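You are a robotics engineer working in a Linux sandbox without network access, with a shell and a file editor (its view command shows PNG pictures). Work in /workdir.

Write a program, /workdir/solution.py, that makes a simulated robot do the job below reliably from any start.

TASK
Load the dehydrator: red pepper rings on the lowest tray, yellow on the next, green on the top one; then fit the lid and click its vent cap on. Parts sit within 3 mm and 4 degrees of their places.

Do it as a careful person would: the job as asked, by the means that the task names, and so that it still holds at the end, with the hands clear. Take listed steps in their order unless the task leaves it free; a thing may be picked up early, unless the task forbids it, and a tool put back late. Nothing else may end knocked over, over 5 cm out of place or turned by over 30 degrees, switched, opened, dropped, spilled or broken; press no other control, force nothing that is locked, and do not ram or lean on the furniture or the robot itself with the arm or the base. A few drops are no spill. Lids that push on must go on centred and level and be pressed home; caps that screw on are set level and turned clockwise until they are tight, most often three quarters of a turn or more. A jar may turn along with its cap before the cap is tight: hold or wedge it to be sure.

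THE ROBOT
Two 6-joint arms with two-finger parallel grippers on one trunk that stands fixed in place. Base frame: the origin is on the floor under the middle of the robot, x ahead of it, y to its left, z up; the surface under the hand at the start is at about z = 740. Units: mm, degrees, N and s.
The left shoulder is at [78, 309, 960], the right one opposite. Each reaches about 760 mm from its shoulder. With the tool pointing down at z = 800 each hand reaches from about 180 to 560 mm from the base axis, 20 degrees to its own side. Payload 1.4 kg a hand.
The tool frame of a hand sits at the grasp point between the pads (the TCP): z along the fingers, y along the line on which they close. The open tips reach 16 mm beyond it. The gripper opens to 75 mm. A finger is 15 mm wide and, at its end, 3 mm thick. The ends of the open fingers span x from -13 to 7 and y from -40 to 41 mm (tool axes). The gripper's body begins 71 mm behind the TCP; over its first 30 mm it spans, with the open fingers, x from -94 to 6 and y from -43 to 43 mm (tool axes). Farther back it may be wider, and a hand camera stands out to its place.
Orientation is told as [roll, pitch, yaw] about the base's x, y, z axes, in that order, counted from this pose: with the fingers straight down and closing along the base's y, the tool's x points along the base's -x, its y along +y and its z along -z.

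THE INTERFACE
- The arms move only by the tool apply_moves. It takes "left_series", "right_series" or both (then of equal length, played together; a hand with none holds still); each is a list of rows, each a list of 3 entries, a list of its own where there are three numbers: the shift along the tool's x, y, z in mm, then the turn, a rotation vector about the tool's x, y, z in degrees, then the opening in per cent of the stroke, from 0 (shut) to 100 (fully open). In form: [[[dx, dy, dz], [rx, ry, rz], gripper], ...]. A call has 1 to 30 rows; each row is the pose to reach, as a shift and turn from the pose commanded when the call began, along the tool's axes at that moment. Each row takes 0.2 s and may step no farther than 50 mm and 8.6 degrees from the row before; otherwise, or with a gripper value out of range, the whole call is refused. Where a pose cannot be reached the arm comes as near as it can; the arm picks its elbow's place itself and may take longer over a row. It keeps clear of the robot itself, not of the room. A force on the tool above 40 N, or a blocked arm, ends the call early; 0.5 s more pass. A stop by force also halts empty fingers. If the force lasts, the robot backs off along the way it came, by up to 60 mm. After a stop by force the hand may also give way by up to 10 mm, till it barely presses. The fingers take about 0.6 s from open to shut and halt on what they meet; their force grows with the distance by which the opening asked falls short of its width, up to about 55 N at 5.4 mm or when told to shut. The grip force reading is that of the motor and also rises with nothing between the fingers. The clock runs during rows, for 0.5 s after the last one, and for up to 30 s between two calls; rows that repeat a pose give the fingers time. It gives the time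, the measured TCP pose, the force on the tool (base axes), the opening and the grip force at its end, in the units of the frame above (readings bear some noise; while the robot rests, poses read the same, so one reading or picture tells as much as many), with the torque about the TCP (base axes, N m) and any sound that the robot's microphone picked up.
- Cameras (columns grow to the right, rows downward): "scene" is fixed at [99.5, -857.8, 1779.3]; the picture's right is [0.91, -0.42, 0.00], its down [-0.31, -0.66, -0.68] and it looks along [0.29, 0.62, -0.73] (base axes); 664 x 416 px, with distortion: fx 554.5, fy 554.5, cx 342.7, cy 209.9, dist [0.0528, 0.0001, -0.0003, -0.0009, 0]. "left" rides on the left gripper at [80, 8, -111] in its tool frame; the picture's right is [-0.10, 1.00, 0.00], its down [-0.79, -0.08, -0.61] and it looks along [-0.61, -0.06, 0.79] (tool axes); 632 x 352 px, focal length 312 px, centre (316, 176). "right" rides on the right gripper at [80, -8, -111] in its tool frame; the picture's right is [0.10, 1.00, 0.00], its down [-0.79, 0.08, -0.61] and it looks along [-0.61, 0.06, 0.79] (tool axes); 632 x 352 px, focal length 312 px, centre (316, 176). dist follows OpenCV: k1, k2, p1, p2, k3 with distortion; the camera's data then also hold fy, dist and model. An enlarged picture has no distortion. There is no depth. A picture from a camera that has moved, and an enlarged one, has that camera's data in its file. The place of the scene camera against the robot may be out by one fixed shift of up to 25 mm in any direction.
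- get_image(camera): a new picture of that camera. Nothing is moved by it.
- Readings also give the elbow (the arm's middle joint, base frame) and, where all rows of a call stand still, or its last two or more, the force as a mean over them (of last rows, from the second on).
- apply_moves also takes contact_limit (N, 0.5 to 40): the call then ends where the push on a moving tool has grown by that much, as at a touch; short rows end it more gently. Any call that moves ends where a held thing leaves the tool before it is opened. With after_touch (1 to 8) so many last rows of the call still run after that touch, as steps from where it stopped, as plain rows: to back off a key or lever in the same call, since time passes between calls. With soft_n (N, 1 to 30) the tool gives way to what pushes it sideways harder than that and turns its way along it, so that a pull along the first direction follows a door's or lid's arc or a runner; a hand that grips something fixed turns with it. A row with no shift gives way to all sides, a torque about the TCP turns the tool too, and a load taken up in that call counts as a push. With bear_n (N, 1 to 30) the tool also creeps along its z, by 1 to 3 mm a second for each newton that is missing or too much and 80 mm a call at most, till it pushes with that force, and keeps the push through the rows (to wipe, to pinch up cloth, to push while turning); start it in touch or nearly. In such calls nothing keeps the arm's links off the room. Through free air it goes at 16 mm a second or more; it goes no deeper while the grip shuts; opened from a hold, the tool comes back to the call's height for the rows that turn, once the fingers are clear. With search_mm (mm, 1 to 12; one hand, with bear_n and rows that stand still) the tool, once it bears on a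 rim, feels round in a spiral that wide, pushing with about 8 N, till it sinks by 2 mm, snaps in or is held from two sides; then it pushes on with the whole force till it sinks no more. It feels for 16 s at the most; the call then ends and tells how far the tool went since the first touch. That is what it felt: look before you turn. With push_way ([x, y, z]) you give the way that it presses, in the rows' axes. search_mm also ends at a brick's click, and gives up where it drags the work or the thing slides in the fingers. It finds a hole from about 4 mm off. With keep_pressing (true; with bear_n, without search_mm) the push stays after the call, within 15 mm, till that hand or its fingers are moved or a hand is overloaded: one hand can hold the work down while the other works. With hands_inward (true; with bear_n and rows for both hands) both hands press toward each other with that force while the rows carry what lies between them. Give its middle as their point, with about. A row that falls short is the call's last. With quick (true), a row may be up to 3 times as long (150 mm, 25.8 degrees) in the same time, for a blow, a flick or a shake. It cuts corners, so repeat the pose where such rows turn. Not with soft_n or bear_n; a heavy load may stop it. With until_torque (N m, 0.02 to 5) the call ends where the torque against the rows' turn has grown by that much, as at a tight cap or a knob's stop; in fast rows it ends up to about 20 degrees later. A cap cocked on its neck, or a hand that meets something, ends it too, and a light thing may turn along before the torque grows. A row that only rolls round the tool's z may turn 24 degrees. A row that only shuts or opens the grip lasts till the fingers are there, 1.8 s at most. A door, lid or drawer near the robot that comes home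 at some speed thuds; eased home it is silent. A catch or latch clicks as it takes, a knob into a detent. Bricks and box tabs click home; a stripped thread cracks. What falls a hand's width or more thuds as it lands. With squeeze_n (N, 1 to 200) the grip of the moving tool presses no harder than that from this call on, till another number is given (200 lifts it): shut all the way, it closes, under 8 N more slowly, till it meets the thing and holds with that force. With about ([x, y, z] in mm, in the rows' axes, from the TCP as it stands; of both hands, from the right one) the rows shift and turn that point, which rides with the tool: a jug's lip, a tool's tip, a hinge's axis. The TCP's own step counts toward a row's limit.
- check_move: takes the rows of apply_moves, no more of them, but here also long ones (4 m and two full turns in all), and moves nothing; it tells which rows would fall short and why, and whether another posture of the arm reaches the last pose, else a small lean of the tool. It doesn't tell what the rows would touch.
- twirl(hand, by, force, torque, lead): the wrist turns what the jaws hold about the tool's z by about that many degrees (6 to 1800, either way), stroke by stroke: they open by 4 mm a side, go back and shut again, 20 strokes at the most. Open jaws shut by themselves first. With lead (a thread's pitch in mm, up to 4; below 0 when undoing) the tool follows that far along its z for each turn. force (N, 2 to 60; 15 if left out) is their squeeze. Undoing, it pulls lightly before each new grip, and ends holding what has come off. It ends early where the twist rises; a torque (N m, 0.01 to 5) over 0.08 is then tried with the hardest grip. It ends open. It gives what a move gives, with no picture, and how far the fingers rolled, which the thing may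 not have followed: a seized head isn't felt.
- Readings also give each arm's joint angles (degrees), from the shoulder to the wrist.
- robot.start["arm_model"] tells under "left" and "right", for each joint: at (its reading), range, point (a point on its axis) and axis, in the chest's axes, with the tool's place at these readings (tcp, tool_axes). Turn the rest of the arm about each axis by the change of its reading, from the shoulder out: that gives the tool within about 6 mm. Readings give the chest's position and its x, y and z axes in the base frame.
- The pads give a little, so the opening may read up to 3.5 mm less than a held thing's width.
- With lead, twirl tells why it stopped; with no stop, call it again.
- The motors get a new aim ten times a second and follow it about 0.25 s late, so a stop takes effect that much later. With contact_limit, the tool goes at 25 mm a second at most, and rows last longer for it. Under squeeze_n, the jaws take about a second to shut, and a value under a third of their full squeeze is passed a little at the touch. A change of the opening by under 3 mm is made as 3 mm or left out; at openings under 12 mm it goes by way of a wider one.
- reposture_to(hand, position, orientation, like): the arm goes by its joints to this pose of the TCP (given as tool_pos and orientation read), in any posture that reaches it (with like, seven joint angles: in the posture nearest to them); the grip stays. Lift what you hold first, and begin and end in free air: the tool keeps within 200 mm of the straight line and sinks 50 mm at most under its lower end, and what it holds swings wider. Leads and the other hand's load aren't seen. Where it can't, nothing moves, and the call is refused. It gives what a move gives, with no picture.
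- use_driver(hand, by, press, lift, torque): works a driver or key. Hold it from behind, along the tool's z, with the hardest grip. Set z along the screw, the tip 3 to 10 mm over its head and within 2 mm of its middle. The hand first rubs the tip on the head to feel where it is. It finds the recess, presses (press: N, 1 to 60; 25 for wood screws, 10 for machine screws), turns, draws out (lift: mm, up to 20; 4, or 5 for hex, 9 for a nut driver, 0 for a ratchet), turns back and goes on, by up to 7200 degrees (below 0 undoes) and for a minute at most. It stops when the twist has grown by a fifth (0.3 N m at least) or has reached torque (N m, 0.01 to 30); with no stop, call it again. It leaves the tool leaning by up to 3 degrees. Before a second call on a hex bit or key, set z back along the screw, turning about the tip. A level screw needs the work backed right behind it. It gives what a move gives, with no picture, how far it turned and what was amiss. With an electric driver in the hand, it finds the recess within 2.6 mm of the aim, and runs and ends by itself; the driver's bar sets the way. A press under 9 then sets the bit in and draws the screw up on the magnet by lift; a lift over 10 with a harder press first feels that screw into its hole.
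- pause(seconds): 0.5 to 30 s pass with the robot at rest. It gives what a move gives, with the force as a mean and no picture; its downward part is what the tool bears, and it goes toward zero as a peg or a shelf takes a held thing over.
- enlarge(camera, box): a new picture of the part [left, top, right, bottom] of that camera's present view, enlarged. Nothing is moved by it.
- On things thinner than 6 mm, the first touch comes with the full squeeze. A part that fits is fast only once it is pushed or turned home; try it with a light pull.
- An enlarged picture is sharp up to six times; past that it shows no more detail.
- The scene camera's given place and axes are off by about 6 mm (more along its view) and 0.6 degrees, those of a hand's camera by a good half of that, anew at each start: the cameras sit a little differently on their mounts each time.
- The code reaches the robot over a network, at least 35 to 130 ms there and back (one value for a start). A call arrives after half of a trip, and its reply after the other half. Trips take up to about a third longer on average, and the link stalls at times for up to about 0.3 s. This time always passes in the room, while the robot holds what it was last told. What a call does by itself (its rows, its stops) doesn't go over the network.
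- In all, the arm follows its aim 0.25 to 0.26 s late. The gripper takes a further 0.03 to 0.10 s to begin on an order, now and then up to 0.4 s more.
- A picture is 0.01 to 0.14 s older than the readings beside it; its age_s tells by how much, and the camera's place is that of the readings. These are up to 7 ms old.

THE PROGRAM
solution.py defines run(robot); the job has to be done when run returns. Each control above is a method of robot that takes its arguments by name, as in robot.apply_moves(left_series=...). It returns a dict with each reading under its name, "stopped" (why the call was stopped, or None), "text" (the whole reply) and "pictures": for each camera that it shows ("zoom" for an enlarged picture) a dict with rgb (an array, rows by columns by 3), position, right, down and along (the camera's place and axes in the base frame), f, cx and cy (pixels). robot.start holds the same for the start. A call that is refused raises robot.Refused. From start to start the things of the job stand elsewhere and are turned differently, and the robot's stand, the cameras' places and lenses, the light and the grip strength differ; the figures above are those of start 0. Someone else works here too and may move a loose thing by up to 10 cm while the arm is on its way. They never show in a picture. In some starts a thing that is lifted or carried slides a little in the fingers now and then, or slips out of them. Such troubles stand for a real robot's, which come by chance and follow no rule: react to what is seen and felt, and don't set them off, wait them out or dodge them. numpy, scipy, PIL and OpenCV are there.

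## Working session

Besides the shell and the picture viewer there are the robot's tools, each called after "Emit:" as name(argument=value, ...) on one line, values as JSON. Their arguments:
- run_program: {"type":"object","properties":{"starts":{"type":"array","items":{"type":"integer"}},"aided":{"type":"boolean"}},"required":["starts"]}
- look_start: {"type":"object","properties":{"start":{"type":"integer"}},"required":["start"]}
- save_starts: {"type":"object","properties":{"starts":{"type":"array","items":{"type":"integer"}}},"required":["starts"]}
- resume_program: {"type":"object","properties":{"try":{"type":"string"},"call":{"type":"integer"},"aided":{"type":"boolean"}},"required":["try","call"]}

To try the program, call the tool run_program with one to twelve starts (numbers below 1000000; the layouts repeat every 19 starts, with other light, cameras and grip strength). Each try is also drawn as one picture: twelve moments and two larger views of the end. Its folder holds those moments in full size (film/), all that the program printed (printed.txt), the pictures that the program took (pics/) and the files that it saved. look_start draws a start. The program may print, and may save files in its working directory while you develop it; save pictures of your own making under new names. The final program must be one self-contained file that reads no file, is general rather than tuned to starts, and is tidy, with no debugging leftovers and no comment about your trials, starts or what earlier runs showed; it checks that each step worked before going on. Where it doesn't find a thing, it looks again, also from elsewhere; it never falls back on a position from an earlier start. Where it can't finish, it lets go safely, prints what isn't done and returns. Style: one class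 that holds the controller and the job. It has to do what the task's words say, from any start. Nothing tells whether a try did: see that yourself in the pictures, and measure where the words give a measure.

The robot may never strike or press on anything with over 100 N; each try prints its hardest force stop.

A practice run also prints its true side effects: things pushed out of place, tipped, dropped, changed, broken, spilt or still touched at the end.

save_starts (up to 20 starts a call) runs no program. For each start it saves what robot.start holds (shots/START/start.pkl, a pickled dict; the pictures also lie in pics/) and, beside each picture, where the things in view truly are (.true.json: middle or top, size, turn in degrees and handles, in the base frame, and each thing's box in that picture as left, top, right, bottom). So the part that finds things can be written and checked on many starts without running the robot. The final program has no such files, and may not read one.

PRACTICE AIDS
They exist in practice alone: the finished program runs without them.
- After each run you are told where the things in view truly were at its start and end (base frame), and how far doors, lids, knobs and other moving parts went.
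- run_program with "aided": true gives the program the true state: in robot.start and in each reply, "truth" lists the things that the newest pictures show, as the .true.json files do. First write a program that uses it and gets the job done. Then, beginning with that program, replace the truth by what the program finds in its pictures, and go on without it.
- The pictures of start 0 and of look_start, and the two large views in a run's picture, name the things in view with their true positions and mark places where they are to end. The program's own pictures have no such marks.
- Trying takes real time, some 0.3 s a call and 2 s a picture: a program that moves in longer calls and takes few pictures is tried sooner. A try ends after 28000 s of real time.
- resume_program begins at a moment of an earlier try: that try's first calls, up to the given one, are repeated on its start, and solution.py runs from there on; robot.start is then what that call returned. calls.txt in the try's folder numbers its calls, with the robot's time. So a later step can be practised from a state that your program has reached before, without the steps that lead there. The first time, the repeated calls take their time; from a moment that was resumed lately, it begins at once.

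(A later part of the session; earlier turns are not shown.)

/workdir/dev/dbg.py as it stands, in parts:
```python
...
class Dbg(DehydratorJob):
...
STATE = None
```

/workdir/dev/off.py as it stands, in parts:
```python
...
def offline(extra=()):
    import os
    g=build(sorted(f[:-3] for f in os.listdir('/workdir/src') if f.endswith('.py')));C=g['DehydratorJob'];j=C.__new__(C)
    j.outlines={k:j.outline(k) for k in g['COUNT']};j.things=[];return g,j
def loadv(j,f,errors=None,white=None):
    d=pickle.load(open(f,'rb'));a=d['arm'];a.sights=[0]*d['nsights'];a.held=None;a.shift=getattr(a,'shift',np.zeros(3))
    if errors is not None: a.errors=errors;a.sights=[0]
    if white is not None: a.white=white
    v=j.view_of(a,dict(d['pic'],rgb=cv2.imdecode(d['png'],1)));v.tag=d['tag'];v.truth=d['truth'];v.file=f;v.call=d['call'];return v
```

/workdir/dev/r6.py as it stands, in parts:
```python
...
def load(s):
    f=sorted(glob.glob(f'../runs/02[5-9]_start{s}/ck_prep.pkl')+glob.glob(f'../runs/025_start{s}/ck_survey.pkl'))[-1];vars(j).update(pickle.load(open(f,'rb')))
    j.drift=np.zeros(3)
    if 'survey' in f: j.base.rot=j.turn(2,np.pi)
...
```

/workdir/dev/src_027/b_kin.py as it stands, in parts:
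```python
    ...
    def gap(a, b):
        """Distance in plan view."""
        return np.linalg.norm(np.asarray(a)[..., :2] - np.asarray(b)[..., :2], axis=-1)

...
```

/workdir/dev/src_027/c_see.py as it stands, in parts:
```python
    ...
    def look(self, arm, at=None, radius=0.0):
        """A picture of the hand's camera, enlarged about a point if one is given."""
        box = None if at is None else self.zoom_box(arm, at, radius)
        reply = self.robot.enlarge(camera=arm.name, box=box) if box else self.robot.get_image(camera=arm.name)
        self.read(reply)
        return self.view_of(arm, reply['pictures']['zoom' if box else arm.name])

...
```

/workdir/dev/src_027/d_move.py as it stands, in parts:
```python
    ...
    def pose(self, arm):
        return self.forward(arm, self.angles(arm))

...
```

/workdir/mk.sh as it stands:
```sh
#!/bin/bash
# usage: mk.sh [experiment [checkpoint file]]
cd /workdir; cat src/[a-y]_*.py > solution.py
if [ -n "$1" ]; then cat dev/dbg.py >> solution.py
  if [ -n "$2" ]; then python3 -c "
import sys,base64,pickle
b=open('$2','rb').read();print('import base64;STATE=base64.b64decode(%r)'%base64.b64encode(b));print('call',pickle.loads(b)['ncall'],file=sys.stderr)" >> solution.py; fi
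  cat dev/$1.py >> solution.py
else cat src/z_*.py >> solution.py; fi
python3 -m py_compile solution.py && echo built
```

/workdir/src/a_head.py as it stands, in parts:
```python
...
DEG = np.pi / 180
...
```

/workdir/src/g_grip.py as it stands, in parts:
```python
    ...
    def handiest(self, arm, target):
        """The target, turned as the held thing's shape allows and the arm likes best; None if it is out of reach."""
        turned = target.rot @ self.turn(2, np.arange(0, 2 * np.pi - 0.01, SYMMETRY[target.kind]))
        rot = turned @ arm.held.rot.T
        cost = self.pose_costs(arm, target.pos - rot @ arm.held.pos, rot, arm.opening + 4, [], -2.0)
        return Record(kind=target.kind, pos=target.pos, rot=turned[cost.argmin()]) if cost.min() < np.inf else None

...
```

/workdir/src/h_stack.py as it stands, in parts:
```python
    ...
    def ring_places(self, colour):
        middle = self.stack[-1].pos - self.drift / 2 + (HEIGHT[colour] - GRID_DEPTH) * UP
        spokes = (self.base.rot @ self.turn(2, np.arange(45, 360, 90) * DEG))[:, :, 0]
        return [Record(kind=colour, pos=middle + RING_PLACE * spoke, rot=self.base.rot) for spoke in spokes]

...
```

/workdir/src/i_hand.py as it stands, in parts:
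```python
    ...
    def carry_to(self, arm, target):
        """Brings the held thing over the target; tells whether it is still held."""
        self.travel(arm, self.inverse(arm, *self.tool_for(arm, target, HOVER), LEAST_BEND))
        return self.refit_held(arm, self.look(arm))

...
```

View /workdir/dev/m1.png

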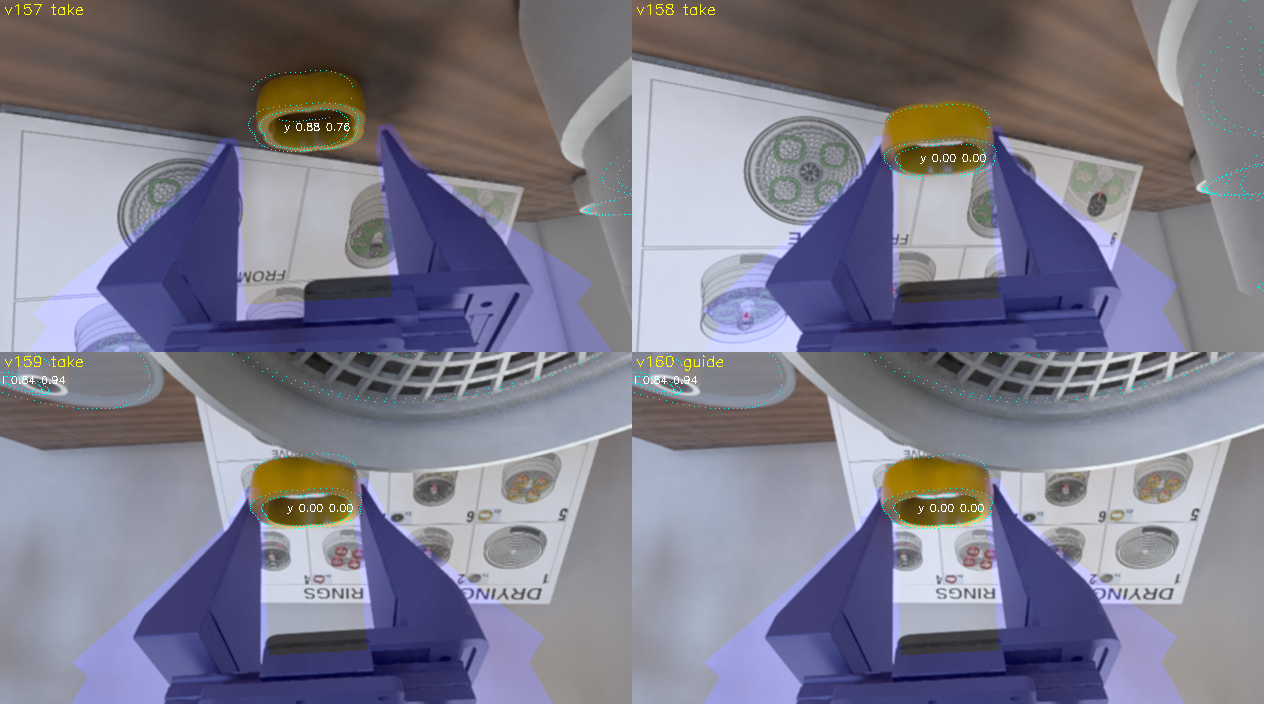

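```bash
cd /workdir/dev; cat > r18.py <<'E'
from off import *
g,j=offline();globals().update(g)
run='/workdir/runs/029_start3'
for k in (156,157,158,159,160):
    d=pickle.load(open(run+'/v%d.pkl'%k,'rb'));a=d['arm'];v=loadv(j,run+'/v%d.pkl'%k)
    print(k,d['call'],a.q/DEG,a.command/DEG,'tcp',v.tcp,'cam',v.pos,j.gap(v.pos,d['stack'][0].pos))
    print([(t['name'],t['centre'],t['tilt']) for t in d['truth'] if 'tray' in t['name'] or 'base' in t['name']])
E
python3 r18.py; sed -n 345,356p ../runs/029_start3/calls.txt; ls ../runs/029_start3/film
```

```text
156 344 [ -10.41   69.94   27.41 -120.12   23.86   34.29] [ -10.81   69.4    26.7  -120.18   24.81   35.12] tcp [649.94 231.88 795.11] cam [533.97 169.69 841.22] 153.60388146782378
[('dehydrator base', [463.0, 318.0, 771.0], 0), ('drying tray', [464.0, 319.0, 812.0], 0), ('drying tray', [464.0, 318.0, 839.0], 0), ('drying tray', [576.0, 608.0, 757.0], 0)]
157 346 [ -10.79   72.     27.34 -122.89   23.76   34.69] [ -10.91   71.54   27.31 -122.95   23.97   34.75] tcp [654.6  228.9  778.21] cam [537.98 167.04 823.1 ] 157.55023165227882
[('dehydrator base', [463.0, 318.0, 771.0], 0), ('drying tray', [464.0, 319.0, 812.0], 0), ('drying tray', [464.0, 318.0, 839.0], 0), ('drying tray', [576.0, 608.0, 757.0], 0)]
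158 350 [ -10.4    69.65   26.08 -119.27   23.9    35.05] [ -10.37   69.66   25.16 -118.98   23.99   34.98] tcp [653.23 231.15 803.47] cam [537.1  168.34 848.31] 156.01297177822866
[('dehydrator base', [463.0, 318.0, 771.0], 0), ('drying tray', [464.0, 319.0, 812.0], 0), ('drying tray', [464.0, 318.0, 839.0], 0), ('drying tray', [576.0, 608.0, 757.0], 0)]
159 352 [  -5.09   20.93   90.13 -153.87    0.1     0.43] [  -3.46   21.67   90.91 -144.49    2.32   -1.12] tcp [550.78 252.65 922.05] cam [413.83 271.5  940.26] 76.75359237781532
[('dehydrator base', [463.0, 318.0, 771.0], 0), ('drying tray', [457.0, 321.0, 836.0], 15), ('drying tray', [449.0, 324.0, 862.0], 15), ('drying tray', [576.0, 608.0, 757.0], 0)]
160 353 [  -5.09   20.93   90.13 -153.87    0.1     0.43] [  -3.46   21.67   90.91 -144.49    2.32   -1.12] tcp [550.78 252.65 922.05] cam [413.83 271.5  940.26] 76.75359237781532
[('dehydrator base', [463.0, 318.0, 771.0], 0), ('drying tray', [457.0, 321.0, 836.0], 15), ('drying tray', [449.0, 324.0, 862.0], 15), ('drying tray', [576.0, 608.0, 757.0], 0)]
345 621.5 s apply_moves
346 621.5 s get_image
347 624.0 s apply_moves
348 626.6 s apply_moves
349 629.4 s apply_moves
350 629.4 s get_image
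351 634.5 s apply_moves
352 634.5 s get_image
353 634.7 s get_image
354 639.4 s apply_moves
355 639.5 s get_image
356 642.1 s apply_moves
00_0s.png
01_40s.png
02_96s.png
03_172s.png
04_241s.png
05_339s.png
06_523s.png
07_726s.png
08_901s.png
09_1059s.png
10_1310s.png
11_1479s.png
```

```bash
cd /workdir/dev; cat > mkstate.py <<'E'
# usage: mkstate.py RUN checkpoint view  -> /workdir/dev/state.pkl (the state just after that picture)
import sys,glob,pickle
run=glob.glob('/workdir/runs/%s*'%sys.argv[1])[0]
ck=pickle.load(open(run+'/ck_%s.pkl'%sys.argv[2],'rb'));d=pickle.load(open(run+'/v%03d.pkl'%int(sys.argv[3]),'rb'))
a=d['arm'];a.sights=[0]*d['nsights'];i=int(a.name=='right');ck['arms'][i]=ck[a.name]=a
ck.update(things=d['things'],stack=d['stack'],base=d['stack'][0],ncall=d['call'])
pickle.dump(ck,open('/workdir/dev/state.pkl','wb'))
E
python3 mkstate.py 029_start3 3_add_part 158
cat > exp.py <<'E'
class X(Dbg):
    def main(j):
        a=j.left
        t=[p for p in j.ring_places('yellow') if j.gap(p.pos,(517,274))<10][0]
        t=j.handiest(a,t)
        j.carry_to(a,t)
        print(j.robot.last['text'],a.q/DEG,a.command/DEG)
def run(robot): X(robot,STATE).main()
E
cd ..; ./mk.sh exp dev/state.pkl
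```

```text
builtcall 350
```

Emit:
resume_program(try="029_start3", call=350, aided=true)

```text
start 3: the program ran to its end; ended at 635 s after 2 calls; force stops 0; side effects: dh yellow is still touched; picture: runs/030_start3/film.png
truly, at the start (base frame, mm): dehydrator base middle [463.0, 318.0, 771.0], turned -90.0 degrees; drying tray middle [333.0, 542.0, 757.0], turned 2.0 degrees; red pepper ring middle [375.0, -50.0, 758.0], turned 10.0 degrees; red pepper ring middle [334.0, 32.0, 758.0], turned -80.0 degrees; red pepper ring middle [278.0, -242.0, 748.0], turned -157.0 degrees; red pepper ring middle [341.0, 121.0, 758.0], turned -136.0 degrees; drying tray middle [327.0, 813.0, 757.0], turned 87.0 degrees; yellow pepper ring middle [640.0, 239.0, 748.0], turned -147.0 degrees; yellow pepper ring middle [414.0, -199.0, 755.0], turned -148.0 degrees; yellow pepper ring middle [288.0, -48.0, 758.0], turned 36.0 degrees; yellow pepper ring middle [494.0, -150.0, 758.0], turned -175.0 degrees; drying tray middle [576.0, 608.0, 757.0], turned 12.0 degrees; green pepper ring middle [498.0, 31.0, 758.0], turned -98.0 degrees; green pepper ring middle [666.0, -178.0, 748.0], turned 41.0 degrees; green pepper ring middle [518.0, 154.0, 755.0], turned -107.0 degrees; green pepper ring middle [420.0, 150.0, 758.0], turned 99.0 degrees
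truly, at the end (base frame, mm): dehydrator base middle [463.0, 318.0, 771.0], turned -90.0 degrees; drying tray middle [457.0, 321.0, 836.0], turned -42.0 degrees; red pepper ring middle [497.0, 359.0, 836.0], turned 1.0 degrees; drying tray middle [450.0, 324.0, 862.0], turned 30.0 degrees; yellow pepper ring middle [543.0, 252.0, 911.0], turned 178.0 degrees; yellow pepper ring middle [414.0, -199.0, 755.0], turned -148.0 degrees; yellow pepper ring middle [414.0, 362.0, 844.0], turned 86.0 degrees; yellow pepper ring middle [494.0, -150.0, 758.0], turned -175.0 degrees; drying tray middle [576.0, 608.0, 757.0], turned 12.0 degrees; green pepper ring middle [498.0, 31.0, 758.0], turned -98.0 degrees; green pepper ring middle [666.0, -178.0, 748.0], turned 41.0 degrees; green pepper ring middle [518.0, 154.0, 755.0], turned -107.0 degrees; green pepper ring middle [420.0, 150.0, 758.0], turned 99.0 degrees; dehydrator lid middle [643.0, -7.0, 759.0], turned 0.0 degrees; vent cap middle [255.0, 286.0, 749.0], turned -108.0 degrees; leaflet middle [792.0, 318.0, 873.0], turned -90.0 degrees
taken [  -5.19   20.8    90.68 -154.59    0.42    1.09] [  -3.73   21.67   91.25 -144.96    2.95   -0.36]
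```

View /workdir/runs/030_start3/film.png

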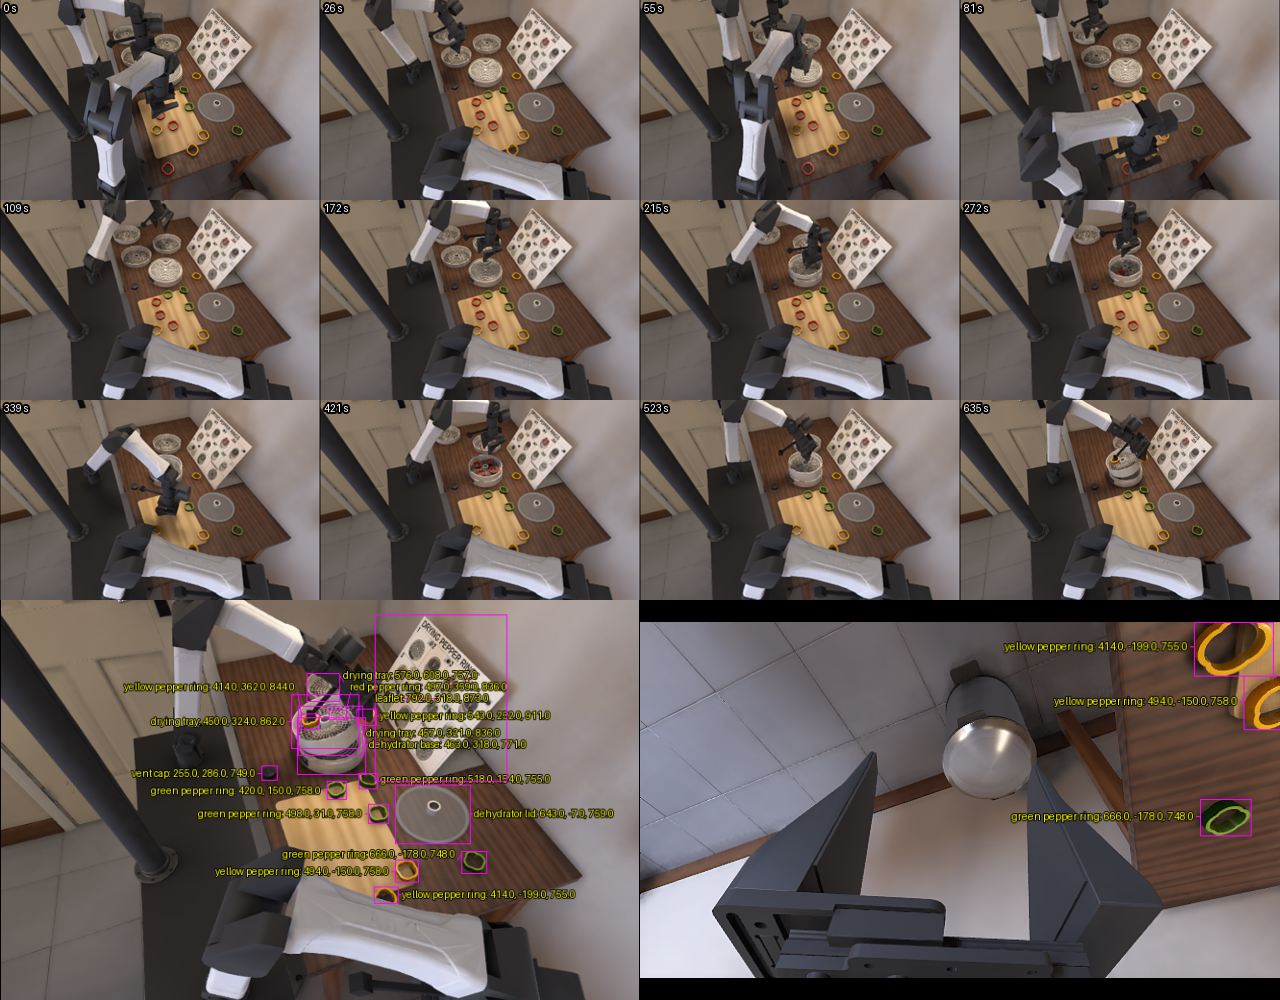

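```bash
cd /workdir/dev; cat > exp.py <<'E'
class X(Dbg):
    def send(j,arm,commands,**k):
        commands=np.array(commands)
        for part in (commands[:4],commands[4:5],commands[4:5],commands[5:7],commands[7:9],commands[9:11],commands[11:13],commands[13:]):
            Dbg.send(j,arm,part,**k)
            print(j.robot.time,'cmd',arm.command/DEG,'q-cmd',(arm.q-arm.command)/DEG,j.pose(arm)[0],j.robot.last['left_wrist_force'],j.robot.last['left_joint angles'])
        return True
    def main(j):
        a=j.left
        t=[p for p in j.ring_places('yellow') if j.gap(p.pos,(517,274))<10][0]
        t=j.handiest(a,t)
        j.carry_to(a,t)
def run(robot): X(robot,STATE).main()
E
cd ..; ./mk.sh exp dev/state.pkl
```

```text
builtcall 350
```

Emit:
resume_program(try="029_start3", call=350, aided=true)

```text
start 3: the program ran to its end; ended at 639 s after 9 calls; force stops 0; side effects: dh yellow is still touched; picture: runs/031_start3/film.png
truly, at the start (base frame, mm): dehydrator base middle [463.0, 318.0, 771.0], turned -90.0 degrees; drying tray middle [333.0, 542.0, 757.0], turned 2.0 degrees; red pepper ring middle [375.0, -50.0, 758.0], turned 10.0 degrees; red pepper ring middle [334.0, 32.0, 758.0], turned -80.0 degrees; red pepper ring middle [278.0, -242.0, 748.0], turned -157.0 degrees; red pepper ring middle [341.0, 121.0, 758.0], turned -136.0 degrees; drying tray middle [327.0, 813.0, 757.0], turned 87.0 degrees; yellow pepper ring middle [640.0, 239.0, 748.0], turned -147.0 degrees; yellow pepper ring middle [414.0, -199.0, 755.0], turned -148.0 degrees; yellow pepper ring middle [288.0, -48.0, 758.0], turned 36.0 degrees; yellow pepper ring middle [494.0, -150.0, 758.0], turned -175.0 degrees; drying tray middle [576.0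, 608.0, 757.0], turned 12.0 degrees; green pepper ring middle [498.0, 31.0, 758.0], turned -98.0 degrees; green pepper ring middle [666.0, -178.0, 748.0], turned 41.0 degrees; green pepper ring middle [518.0, 154.0, 755.0], turned -107.0 degrees; green pepper ring middle [420.0, 150.0, 758.0], turned 99.0 degrees
truly, at the end (base frame, mm): dehydrator base middle [463.0, 318.0, 771.0], turned -90.0 degrees; drying tray middle [464.0, 319.0, 812.0], turned -41.0 degrees; red pepper ring middle [424.0, 358.0, 807.0], turned 90.0 degrees; red pepper ring middle [503.0, 358.0, 807.0], turned 1.0 degrees; red pepper ring middle [502.0, 279.0, 807.0], turned -90.0 degrees; red pepper ring middle [425.0, 279.0, 807.0], turned -92.0 degrees; drying tray middle [464.0, 318.0, 839.0], turned 30.0 degrees; yellow pepper ring middle [497.0, 277.0, 871.0], turned -179.0 degrees; yellow pepper ring middle [414.0, -199.0, 755.0], turned -148.0 degrees; yellow pepper ring middle [424.0, 356.0, 834.0], turned 88.0 degrees; yellow pepper ring middle [494.0, -150.0, 758.0], turned -175.0 degrees; drying tray middle [576.0, 608.0, 757.0], turned 12.0 degrees; green pepper ring middle [498.0, 31.0, 758.0], turned -98.0 degrees; green pepper ring middle [666.0, -178.0, 748.0], turned 41.0 degrees; green pepper ring middle [518.0, 154.0, 755.0], turned -107.0 degrees; green pepper ring middle [420.0, 150.0, 758.0], turned 99.0 degrees
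630.9 cmd [ -10.39   62.67   16.93 -105.23   23.99   35.04] q-cmd [ 0.01  1.54  1.18 -1.95 -0.14 -0.06] [646.8  232.45 887.24] [-1.3, 0.9, -0.8] [10.4, 64.1, 0.0, 32.0, 59.0, 113.8, 35.0]
631.8 cmd [  -9.94   62.21   18.31 -105.73   23.29   34.33] q-cmd [-0.29  1.49  0.76 -0.75  0.56  0.6 ] [641.76 234.86 885.84] [0.0, 0.6, -1.4] [10.2, 63.6, 0.0, 32.9, 59.7, 113.8, 34.9]
632.5 cmd [  -9.94   62.21   18.31 -105.73   23.29   34.33] q-cmd [-0.28  1.41  0.91 -0.83  0.56  0.59] [641.67 234.97 885.84] [0.1, 0.1, -0.9] [10.2, 63.6, 0.0, 33.0, 59.7, 113.8, 34.9]
633.5 cmd [  -8.48   51.82   36.41 -115.16   18.21   25.66] q-cmd [-0.27  1.36 -0.12  0.97  1.23  1.86] [620.88 245.11 896.62] [5.3, -1.2, 0.5] [8.7, 53.3, 0.0, 49.8, 52.2, 109.5, 27.6]
634.4 cmd [  -7.01   41.43   54.51 -124.59   13.13   16.99] q-cmd [-0.37  1.99 -0.56  2.01  1.27  1.9 ] [589.33 253.86 894.06] [5.7, -1.1, -0.1] [7.4, 43.4, 0.0, 67.7, 43.6, 104.4, 18.9]
635.6 cmd [  -5.54   31.04   72.61 -134.01    8.06    8.32] q-cmd [-0.31  1.71 -0.78  1.09  0.9   1.24] [556.14 262.47 896.37] [3.4, -0.8, 0.4] [5.9, 32.8, 0.0, 85.5, 33.4, 99.0, 9.6]
636.5 cmd [  -4.07   20.66   90.71 -143.44    2.98   -0.35] q-cmd [-0.24  1.24 -0.48  2.01  1.02  1.76] [505.23 271.46 888.6 ] [3.7, -0.5, -0.1] [4.3, 21.9, 0.0, 103.9, 24.9, 94.0, 1.4]
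638.9 cmd [  -3.73   21.67   91.25 -144.96    2.95   -0.36] q-cmd [-0.4   0.31  0.54  0.01  0.53  0.81] [510.07 271.8  884.8 ] [-0.8, 0.0, -0.5] [4.1, 22.0, 0.0, 105.5, 21.4, 93.5, 0.4]
```

```bash
cd /workdir/dev; cat > exp.py <<'E'
class X(Dbg):
    def send(j,arm,commands,**k):
        commands=np.array(commands)
        for n in (6,7,8,9,10,11,12):
            start=arm.command
            Dbg.send(j,arm,commands[:n],**k)
            print(n,j.robot.time,'q-cmd',(arm.q-arm.command)/DEG,j.pose(arm)[0],j.robot.last['left_wrist_force'])
            j.look(arm);print([(t['centre'],t['tilt']) for t in j.robot.truth if 'tray' in t['name'] and t['centre'][2]>800])
            if abs(arm.q-arm.command).max()>4*DEG: break
            for c in [*commands[:n-1][::-1],start]: Dbg.send(j,arm,[c],**k)
        return True
    def main(j):
        a=j.left
        t=[p for p in j.ring_places('yellow') if j.gap(p.pos,(517,274))<10][0]
        t=j.handiest(a,t)
        j.carry_to(a,t)
def run(robot): X(robot,STATE).main()
E
cd ..; ./mk.sh exp dev/state.pkl
```

```text
builtcall 350
```

Emit:
resume_program(try="029_start3", call=350, aided=true)

```text
start 3: the program ran to its end; ended at 675 s after 53 calls; force stops 0; side effects: dh yellow is still touched; picture: runs/032_start3/film.png
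truly, at the start (base frame, mm): dehydrator base middle [463.0, 318.0, 771.0], turned -90.0 degrees; drying tray middle [333.0, 542.0, 757.0], turned 2.0 degrees; red pepper ring middle [375.0, -50.0, 758.0], turned 10.0 degrees; red pepper ring middle [334.0, 32.0, 758.0], turned -80.0 degrees; red pepper ring middle [278.0, -242.0, 748.0], turned -157.0 degrees; red pepper ring middle [341.0, 121.0, 758.0], turned -136.0 degrees; drying tray middle [327.0, 813.0, 757.0], turned 87.0 degrees; yellow pepper ring middle [640.0, 239.0, 748.0], turned -147.0 degrees; yellow pepper ring middle [414.0, -199.0, 755.0], turned -148.0 degrees; yellow pepper ring middle [288.0, -48.0, 758.0], turned 36.0 degrees; yellow pepper ring middle [494.0, -150.0, 758.0], turned -175.0 degrees; drying tray middle [576.0, 608.0, 757.0], turned 12.0 degrees; green pepper ring middle [498.0, 31.0, 758.0], turned -98.0 degrees; green pepper ring middle [666.0, -178.0, 748.0], turned 41.0 degrees; green pepper ring middle [518.0, 154.0, 755.0], turned -107.0 degrees; green pepper ring middle [420.0, 150.0, 758.0], turned 99.0 degrees
truly, at the end (base frame, mm): dehydrator base middle [463.0, 318.0, 771.0], turned -90.0 degrees; drying tray middle [461.0, 319.0, 815.0], turned -42.0 degrees; red pepper ring middle [423.0, 358.0, 808.0], turned 89.0 degrees; red pepper ring middle [499.0, 278.0, 812.0], turned -91.0 degrees; red pepper ring middle [422.0, 280.0, 810.0], turned -93.0 degrees; drying tray middle [458.0, 320.0, 850.0], turned 30.0 degrees; yellow pepper ring middle [559.0, 250.0, 885.0], turned -172.0 degrees; yellow pepper ring middle [414.0, -199.0, 755.0], turned -148.0 degrees; yellow pepper ring middle [421.0, 358.0, 839.0], turned 87.0 degrees; yellow pepper ring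 middle [494.0, -150.0, 758.0], turned -175.0 degrees; drying tray middle [576.0, 608.0, 757.0], turned 12.0 degrees; green pepper ring middle [498.0, 31.0, 758.0], turned -98.0 degrees; green pepper ring middle [666.0, -178.0, 748.0], turned 41.0 degrees; green pepper ring middle [518.0, 154.0, 755.0], turned -107.0 degrees; green pepper ring middle [420.0, 150.0, 758.0], turned 99.0 degrees; dehydrator lid middle [643.0, -7.0, 759.0], turned 0.0 degrees
6 631.3 q-cmd [-0.35  1.53  0.49 -0.27  0.93  1.44] [633.38 239.01 890.31] [6.5, -1.1, 0.4]
[([464.0, 319.0, 812.0], 0), ([464.0, 318.0, 839.0], 0)]
7 638.2 q-cmd [-0.39  1.87 -0.51  1.25  1.33  1.9 ] [620.62 244.18 893.71] [7.6, -2.1, 0.5]
[([464.0, 319.0, 812.0], 0), ([464.0, 318.0, 839.0], 0)]
8 645.8 q-cmd [-0.35  1.44 -0.27  0.72  1.25  1.8 ] [609.29 248.78 898.73] [4.0, -1.7, -0.1]
[([463.0, 319.0, 812.0], 0), ([462.0, 319.0, 839.0], 0)]
9 654.6 q-cmd [-0.91  1.47 -0.28 -2.13  0.65  2.31] [604.22 244.67 903.23] [6.9, -1.9, 0.2]
[([462.0, 318.0, 812.0], 0), ([461.0, 319.0, 839.0], 0)]
10 664.3 q-cmd [-1.01  0.88 -0.63 -3.93  0.22  2.49] [594.97 246.21 913.23] [6.5, -2.0, 1.6]
[([462.0, 318.0, 812.0], 0), ([460.0, 320.0, 847.0], 5)]
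11 674.7 q-cmd [-1.2   0.94 -1.75 -6.23 -0.68  2.87] [588.03 245.05 922.46] [8.1, -3.6, 1.3]
[([461.0, 319.0, 819.0], 4), ([457.0, 320.0, 850.0], 7)]
```

```bash
cd /workdir/dev; grep -B4 -A1 'FAIL |' ../runs/029_start12/log.txt | cut -c1-170 | head -40;  for s in 5 9 0; do echo == $s; grep -B3 -A3 'FAIL\b' ../runs/029_start$s/log.txt | cut -c1-170 | head -44; done
```

```text
   refit v291 green [421.5 299.2 868.7] yaw -2.0 lean 0.0 d [1.4 0.4 0. ] m 0.59 s 1.00  | true [425. 306. 869.] 89.0 0
<check_rings empty 3
>inspect 612 left green [497.5 103.6 765.1] yaw 22.3 lean 17.9
>take 614 left green [503.5  98.2 757.9] yaw -37.6 lean 14.9 cost 7.1 tilt 0
   refit v293 green [503.5  98.2 757.9] yaw -37.6 lean 14.9 d [-7.4 -5.3 -2.1] m 0.29 s 1.00 FAIL | true [502. 105. 763.] 54.0 16
<take FAILED
--
   refit v294 green [423.2 299.4 868.4] yaw -2.3 lean 0.3 d [-0.1 -0.1 -0. ] m 0.79 s 1.00  | true [425. 306. 869.] 89.0 0
<check_rings empty 3
>inspect 621 left green [503.5  98.2 757.9] yaw -37.6 lean 14.9
>take 623 left green [502.8  96.6 758. ] yaw -38.2 lean 14.9 cost 6.9 tilt 0
   refit v296 green [502.8  96.6 758. ] yaw -38.2 lean 14.9 d [-6.6 -3.1 -2. ] m 0.31 s 1.00 FAIL | true [502. 105. 763.] 54.0 16
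<take FAILED
--
   refit v297 green [422.9 299.5 868.4] yaw -1.9 lean 0.6 d [0.1 0.1 0. ] m 0.79 s 1.00  | true [425. 306. 869.] 89.0 0
<check_rings empty 3
>inspect 630 left green [502.8  96.6 758. ] yaw -38.2 lean 14.9
>take 632 left green [502.9  96.8 758. ] yaw -37.8 lean 14.6 cost 6.8 tilt 0
   refit v299 green [502.9  96.8 758. ] yaw -37.8 lean 14.6 d [-6.5 -3.6 -1.9] m 0.37 s 1.00 FAIL | true [502. 105. 763.] 54.0 16
<take FAILED
--
   refit v300 green [423.2 299.9 868.7] yaw -2.2 lean 0.9 d [-0.  -0.1  0. ] m 0.81 s 1.00  | true [425. 306. 869.] 89.0 0
<check_rings empty 3
>inspect 639 left green [502.9  96.8 758. ] yaw -37.8 lean 14.6
>take 641 left green [503.1  97.1 758.5] yaw -37.8 lean 14.7 cost 6.7 tilt 0
   refit v302 green [503.1  97.1 758.5] yaw -37.8 lean 14.7 d [-6.7 -3.5 -1.2] m 0.33 s 1.00 FAIL | true [502. 105. 763.] 54.0 16
<take FAILED
--
   refit v303 green [423.1 300.  868.3] yaw -1.3 lean 1.1 d [-0.  0.  0.] m 0.82 s 1.00  | true [425. 306. 869.] 89.0 0
<check_rings empty 3
>inspect 648 left green [503.1  97.1 758.5] yaw -37.8 lean 14.7
>take 650 left green [503.   97.3 758.2] yaw -37.7 lean 14.7 cost 6.9 tilt 0
   refit v305 green [503.   97.3 758.2] yaw -37.7 lean 14.7 d [-6.5 -4.6 -2. ] m 0.34 s 1.00 FAIL | true [502. 105. 763.] 54.0 16
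<take FAILED
--
   refit v306 green [423.  299.6 868.2] yaw -1.9 lean 1.2 d [0.1 0.  0. ] m 0.80 s 1.00  | true [425. 306. 869.] 89.0 0
<check_rings empty 3
>inspect 657 left green [503.   97.3 758.2] yaw -37.7 lean 14.7
>take 659 left green [502.6  96.8 758.1] yaw -37.9 lean 14.9 cost 7.0 tilt 0
   refit v308 green [502.6  96.8 758.1] yaw -37.9 lean 14.9 d [-6.2 -3.5 -1.9] m 0.32 s 1.00 FAIL | true [502. 105. 763.] 54.0 16
== 5
<check_rings empty 2
>inspect 183 left red [ 472.3 -152.5  763.6] yaw 18.5 lean 0.3
>take 185 left red [ 492.5 -157.2  758.6] yaw 18.7 lean 3.3 cost 8.8 tilt 35
   refit v84 red [ 492.5 -157.2  758.6] yaw 18.7 lean 3.3 d [-4.1  5.2  0.7] m 0.28 s 1.00 FAIL | true [ 470. -156.  766.] -73.0 0
<take FAILED
>check_rings 188 red
   refit v85 tray [475.7 226.8 828.7] yaw -42.1 lean 0.1 d [ 0.8 -1.5 -0.7] m 0.92 s 0.65  | true [467. 219. 829.] -33.0 0
--
<check_rings empty 2
>inspect 190 left red [ 492.5 -157.2  758.6] yaw 18.7 lean 3.3
>take 192 left red [ 487.6 -150.   767.2] yaw 18.5 lean 2.3 cost 8.3 tilt 35
   refit v87 red [ 487.6 -150.   767.2] yaw 18.5 lean 2.3 d [-0.8 -1.7  3.4] m 0.34 s 1.00 FAIL | true [ 470. -156.  766.] -73.0 0
<take FAILED
>check_rings 195 red
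   refit v88 tray [475.7 226.7 828.8] yaw -42.1 lean 0.1 d [-0.  -0.1  0. ] m 0.92 s 0.64  | true [467. 219. 829.] -33.0 0
--
<check_rings empty 2
>inspect 197 left red [ 487.6 -150.   767.2] yaw 18.5 lean 2.3
>take 199 left red [ 494.8 -157.6  759. ] yaw 13.6 lean 3.9 cost 10.1 tilt 35
   refit v90 red [ 494.8 -157.6  759. ] yaw 13.6 lean 3.9 d [-6.8  2.7 -0.7] m 0.30 s 1.00 FAIL | true [ 470. -156.  766.] -73.0 0
<take FAILED
>check_rings 202 red
   refit v91 tray [475.5 226.9 828.8] yaw -42.1 lean 0.1 d [-0.1  0.2  0. ] m 0.91 s 0.64  | true [467. 219. 829.] -33.0 0
--
   grip 407 0 -> 49.4 9.6
   refit v184 yellow [ 277.7 -134.8  810.4] yaw 33.5 lean 1.5 d [ 0.9 -0.4 -1. ] m 0.72 s 0.73  | true [ 266. -136.  806.] 32.0 0
   refit v185 yellow [433.5 188.5 879.3] yaw 88.8 lean 1.6 d [-1.2  0.   1.8] m 0.52 s 0.72  | true [424. 180. 878.] 86.0 1
   refit v185 yellow [443.1 188.1 879.6] yaw 87.5 lean 29.5 d [-0.5 -0.4  1.1] m 0.34 s 0.74 FAIL | true [424. 180. 878.] 86.0 1
>guide 411 left yellow [434.6 189.2 841.8] yaw 88.0 lean 0.0 
   refit v186 tray [477.  227.3 856.7] yaw -61.7 lean 0.1 d [1.9 0.9 0.8] m 0.88 s 0.41  | true [468. 218. 856.] -53.0 0
   refit v187 yellow [433.7 188.3 879.1] yaw 88.3 lean 1.3 d [ 0.1 -0.1 -0.2] m 0.49 s 0.75  | true [424. 180. 878.] 86.0 1
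== 9
<check_rings empty 2
>inspect 436 left yellow [ 429.9 -163.4  764.2] yaw 35.1 lean 0.4
>take 438 left yellow [ 440.8 -161.6  767.6] yaw 34.2 lean 1.0 cost 6.6 tilt 30
   refit v204 yellow [ 440.8 -161.6  767.6] yaw 34.2 lean 1.0 d [ 1.  -9.  -2.2] m 0.36 s 1.00 FAIL | true [ 429. -155.  766.] 124.0 0
<take FAILED
>check_rings 441 yellow
   refit v205 tray [473.4 200.7 855.6] yaw -30.0 lean 0.0 d [-0.5 -1.7 -0.5] m 0.93 s 0.66  | true [460. 206. 856.] -29.0 0
--
   refit v375 lid [472.7 202.3 913.3] yaw 40.6 lean 0.3 d [-0.3 -0.4  0. ] m 0.91 s 0.73  
   refit v376 lid [473.7 202.4 912.8] yaw 40.6 lean 0.1 d [ 0.9  0.1 -0.5] m 0.76 s 0.75  
>take 848 left cap [284.9 128.3 757.9] yaw 2.4 lean 1.0 cost 0.4 tilt 5
   refit v377 cap [284.9 128.3 757.9] yaw 2.4 lean 1.0 d [-3.6 -5.1  2.2] m 0.16 s 1.00 FAIL 
<take FAILED
>check_part 851 cap
   refit v378 lid [473.4 202.1 913.6] yaw 40.6 lean 0.7 d [-0.3 -0.3  0.7] m 0.64 s 0.82  
== 0
>inspect 115 left green [673.5  66.4 754.9] yaw 29.4 lean 0.6
>inspect 117 left green [677.2  61.5 753.1] yaw 30.5 lean 0.4
>drag 119 green [676.2  61.3 757.6] yaw 30.6 lean 1.1 cost 12.7 tilt 35
   refit v50 green [676.2  61.3 757.6] yaw 30.6 lean 1.1 d [ 4.9 -2.4 -0. ] m 0.27 s 0.92 FAIL | true [683.  56. 756.] -61.0 0
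  !! STOPPED 122 apply_moves stopped in row 8 (left hand): the force on the tool passed its limit at 40 N (the readings are from after the stop); the commanded pose is no
    mv 123 l dq [ 0. -2. -5.  7.  0.  0.] err [ 0.    2.66  4.16  3.22 -0.05 -0.02] xyz [-31.5  14.7 -59.9] FAIL
>relay 123 green [676.2  61.3 757.6] yaw 30.6 lean 1.1
>inspect 123 left green [676.2  61.3 757.6] yaw 30.6 lean 1.1
>inspect 125 left green [674.7  60.7 755.3] yaw 29.6 lean 1.0
>drag 127 green [674.9  60.6 755.7] yaw 29.6 lean 1.0 cost 14.6 tilt 35
   refit v53 green [680.2  57.4 757.2] yaw 31.0 lean 0.9 d [ 5.3 -3.2  1.5] m 0.93 s 0.86  | true [683.  56. 756.] -61.0 0
  !! STOPPED 130 apply_moves stopped in row 9 (left hand): the force on the tool passed its limit at 40 N (the readings are from after the stop); the commanded pose is no
    mv 131 l dq [-0.   3.2 -4.7  1.2  0.3 -0.1] err [-0.11  0.94  4.67 -1.63  0.37 -0.39] xyz [-14.7   6.9 -36.3] FAIL
   refit v54 green [680.2  57.4 757.2] yaw 31.0 lean 0.9 d [3.8 6.1 0.6] m 0.27 s 0.74 FAIL | true [682.  58. 756.] -60.0 0
>relay 133 green [680.2  57.4 757.2] yaw 31.0 lean 0.9
>inspect 133 left green [680.2  57.4 757.2] yaw 31.0 lean 0.9
>drag 135 green [669.7  64.6 755.8] yaw 30.4 lean 0.9 cost 14.1 tilt 35
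--
>take 282 left red [ 411.3 -216.1  771.4] yaw 6.4 lean 1.6 cost 9.4 tilt 35
   refit v111 red [ 410.3 -221.4  773.1] yaw 5.1 lean 1.3 d [-1.  -5.3  1.7] m 0.91 s 1.00  | true [ 420. -213.  766.] 95.0 0
  !! STOPPED 285 apply_moves stopped in row 10 (left hand): the force on the tool passed its limit at 40 N (the readings are from after the stop); the commanded pose is n
    mv 286 l dq [-0.2  5.  -4.9  1.  -0.9 -0.9] err [ 0.16  0.83  1.2  -0.1   0.18 -1.05] xyz [ -1.6   6.8 -15.7] FAIL
<take FAILED
>check_rings 287 red
   refit v112 tray [500.5 173.3 828.5] yaw -39.7 lean 0.2 d [-1.   0.3  0. ] m 0.93 s 0.63  | true [514. 168. 829.] -40.0 0
--
>inspect 433 left yellow [692.1 253.4 755.1] yaw -9.8 lean 0.6
>take 435 left yellow [689.3 254.1 755.8] yaw -9.9 lean 0.8 cost 7.6 tilt 40
   refit v174 yellow [689.9 256.9 755.4] yaw -9.4 lean 0.4 d [ 0.6  2.8 -0.4] m 0.92 s 1.00  | true [700. 246. 756.] 79.0 0
   refit v175 yellow [689.9 256.9 755.4] yaw -9.4 lean 0.4 d [-0.8 -4.2 -1.5] m 0.29 s 1.00 FAIL | true [700. 246. 756.] 79.0 0
<take FAILED
>inspect 440 left yellow [689.9 256.9 755.4] yaw -9.4 lean 0.4
>take 442 left yellow [689.2 256.2 755.8] yaw -9.9 lean 0.6 cost 9.3 tilt 35
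--
   refit v250 yellow [536.  213.  842.4] yaw 0.2 lean 0.2 d [-2.  0. -0.] m 0.87 s 0.79  | true [550. 206. 842.] -91.0 0
>in_place 620 yellow [538.6 134.3 840.8] yaw -0.6 lean 0.4 yellow [539.1 134.9 840.8] yaw -179.5 lean 0.0
   refit v251 tray [505.7 171.  855.5] yaw -69.3 lean 2.0 d [ 5.4 -1.9  0.6] m 0.52 s 0.26  | true [512. 167. 856.] -60.0 0
   refit v252 yellow [544.1 132.3 841.4] yaw -0.6 lean 0.0 d [ 0.4 -0.8  0. ] m 0.23 s 0.97 FAIL | true [550. 127. 842.] 89.0 0
<in_place FAILED
>in_place 623 yellow [466.6 210.  841.5] yaw -0.7 lean 0.2 yellow [466.1 210.1 841.4] yaw -179.5 lean 0.0
   refit v253 tray [500.  172.9 854.6] yaw -69.2 lean 0.1 d [-5.6  1.8 -0.9] m 0.92 s 0.41  | true [512. 167. 856.] -60.0 0
--
   refit v274 tray [502.  172.  855.7] yaw -69.2 lean 0.1 d [ 1.7 -1.8 -0.2] m 0.92 s 0.33  | true [512. 167. 856.] -60.0 0
   refit v275 yellow [538.8 212.  841.6] yaw 0.2 lean 0.0 d [-0.4  0.1  0. ] m 0.62 s 1.00  | true [550. 206. 842.] -91.0 0
```

```bash
cd /workdir/runs; grep -h '    force' 02[5-9]*/log.txt | cut -c1-140 | head -40; cd ../dev; python3 - <<'E'
import pickle,numpy as np,glob
np.set_printoptions(precision=1,suppress=True,linewidth=170)
for k in (50,53,54,111):
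    a=pickle.load(open('/workdir/runs/029_start0/v%03d.pkl'%k,'rb'))['arm'];print(k,np.degrees(a.q),np.degrees(a.errors[:6]))
E
```

```text
50 [ -25.4   75.7   17.7 -133.5    0.2  -59.7] [ 0.   0.9 -0.7  4.4  2.  -3. ]
53 [ -25.4   76.7   17.3 -133.4    0.2  -59.6] [ 0.   0.9 -0.7  4.4  2.  -3. ]
54 [ -25.6   80.8   17.4 -133.9    0.8  -60.1] [ 0.   0.9 -0.7  4.4  2.  -3. ]
111 [ -52.4   72.1   17.6 -127.3  -19.6  -22.9] [ 0.   0.9 -0.7  4.4  2.  -3. ]
```

```bash
cd /workdir/dev; cat ev.py; python3 ev.py 029; grep -E '^<drift|^>nudge|^>add_|^>seat' ../runs/029_start9/log.txt | cut -c1-100
```

```text
# ev.py RUN [v]: last true errors against the base; with v: changes of things on the stack
import pickle,glob,sys,numpy as np
for R in sorted(glob.glob(f'/workdir/runs/{sys.argv[1]}*')):
    last={};base=None;big=[]
    for f in sorted(glob.glob(R+'/v*.pkl')):
        d=pickle.load(open(f,'rb'))
        for t in d['truth'] or []:
            if 'base' in t['name']: base=t
        if base is None: continue
        a=np.radians(base['yaw']);M=np.array([[np.cos(a),-np.sin(a)],[np.sin(a),np.cos(a)]])
        for t in d['truth'] or []:
            c=np.array(t['centre']);p=(c-base['centre'])[:2]@M;n=t['name'].split()[0] if 'ring' in t['name'] else t['name'].split()[-1]
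            if np.hypot(*p)>90 or c[2]<790 or n=='base': continue
            if 'ring' in t['name']:
                z=dict(red=807,yellow=834,green=861)[n];k=(n,*np.sign(p).astype(int).tolist());e=p-38.9*np.sign(p);y=(t['yaw']-base['yaw']+45)%90-45
                if abs(c[2]-z)>1.5 and (k not in last or last[k][3]==0): continue
            else:
                k=(n,int(round((c[2]-812)/27)) if n=='tray' else 0);e=p;y=(t['yaw']-base['yaw']+5)%10-5 if n=='tray' else 0;z=812+27*k[1] if n=='tray' else dict(lid=895,cap=912)[n]
                if abs(c[2]-z)>1.5 and not (k in last and abs(c[2]-z)<14 and not d['arm'].held): continue
            s=(round(np.hypot(*e),1),y,c[2]-z,any(x.placed and np.linalg.norm(x.pos[:2]-d['stack'][0].pos[:2]-M@p)<9 and x.kind==n for x in d['things']),t['tilt'])
            if k in last and last[k][3] and (abs(s[0]-last[k][0])>1.4 or abs(s[1]-last[k][1])>1 or s[2]!=last[k][2]): big.append(f"   {f[-8:-4]} {d['tag']} {k} {last[k][0]}mm {last[k][1]:.0f}d -> {s[0]}mm {s[1]:.0f}d z{s[2]:.0f} tilt{s[4]}")
            last[k]=s
    w=lambda n:[v for k,v in last.items() if k[0]==n]
    print(R[-11:],' '.join('%s[%d] %.1f/%.0f'%(n,len(w(n)),max(v[0] for v in w(n)),max(abs(v[1]) for v in w(n))) for n in ('tray','red','yellow','green','lid','cap') if w(n)))
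    if 'v' in sys.argv: print('\n'.join(big[:int(sys.argv[3])]))
/029_start0 tray[3] 1.0/0 red[4] 2.2/2 yellow[4] 1.1/2 green[4] 1.3/1
029_start10 tray[3] 1.4/1 red[4] 1.5/1 yellow[4] 1.4/2 green[4] 1.5/1
029_start11 tray[3] 1.0/0 red[4] 0.9/1 yellow[4] 1.1/0 green[4] 1.4/1
029_start12 tray[3] 1.0/0 red[4] 1.9/0 yellow[4] 2.4/1 green[2] 1.3/1
029_start13 tray[3] 1.4/0 red[4] 1.1/2 yellow[4] 1.3/0 green[4] 1.4/1
/029_start3 tray[3] 1.0/2 red[4] 4.1/4 yellow[4] 2.4/3 green[4] 1.3/2
/029_start4 tray[3] 1.4/1 red[4] 2.5/3 yellow[4] 2.5/1 green[4] 1.3/1
/029_start5 tray[3] 1.0/0 red[4] 1.2/2 yellow[4] 1.6/1 green[4] 2.0/1
/029_start6 tray[3] 1.4/0 red[4] 2.0/1 yellow[4] 2.7/1 green[4] 2.6/1 lid[1] 2.0/0
/029_start9 tray[3] 2.2/1 red[4] 3.0/5 yellow[4] 1.6/1 green[4] 3.3/2
>add_part 74 tray
<drift base [0. 0.] [0. 0.]
>seat 96 left tray [473.9 201.2 829. ] yaw -39.5 lean 0.0
<drift tray [ 0.83 -0.46] [ 1. -1.]
>add_rings 106 red
<drift tray [ 0.63 -1.18] [ 1. -1.]
>nudge 304 left 
<drift tray [ 0.5  -1.26] [ 1. -1.]
>nudge 321 left 
<drift tray [-0.19 -0.13] [0. 1.]
>add_part 340 tray
>seat 359 left tray [474.7 201.7 856. ] yaw -29.5 lean 0.0
<drift tray [-0.34 -0.31] [0. 0.]
>add_rings 370 yellow
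<drift tray [-0.04  1.11] [0. 0.]
>add_part 519 tray
>seat 539 left tray [475.2 201.3 883. ] yaw -59.5 lean 0.0
<drift tray [0.72 0.52] [1. 1.]
>add_rings 552 green
<drift tray [ 0.83 -0.03] [1. 1.]
>add_part 708 lid
>seat 746 left lid [474.3 203.1 913.5] yaw 40.5 lean 0.0
>seat 763 left lid [474.3 203.1 913.5] yaw 40.5 lean 0.0
>seat 789 left lid [474.3 203.1 913.5] yaw 40.5 lean 0.0
>seat 810 left lid [474.3 203.1 913.5] yaw 40.5 lean 0.0
<drift lid [ 1.38 -0.33] None
>nudge 823 left 
<drift lid [0.44 0.49] None
>add_part 839 cap
<drift cap [-0.83  0.  ] None
```

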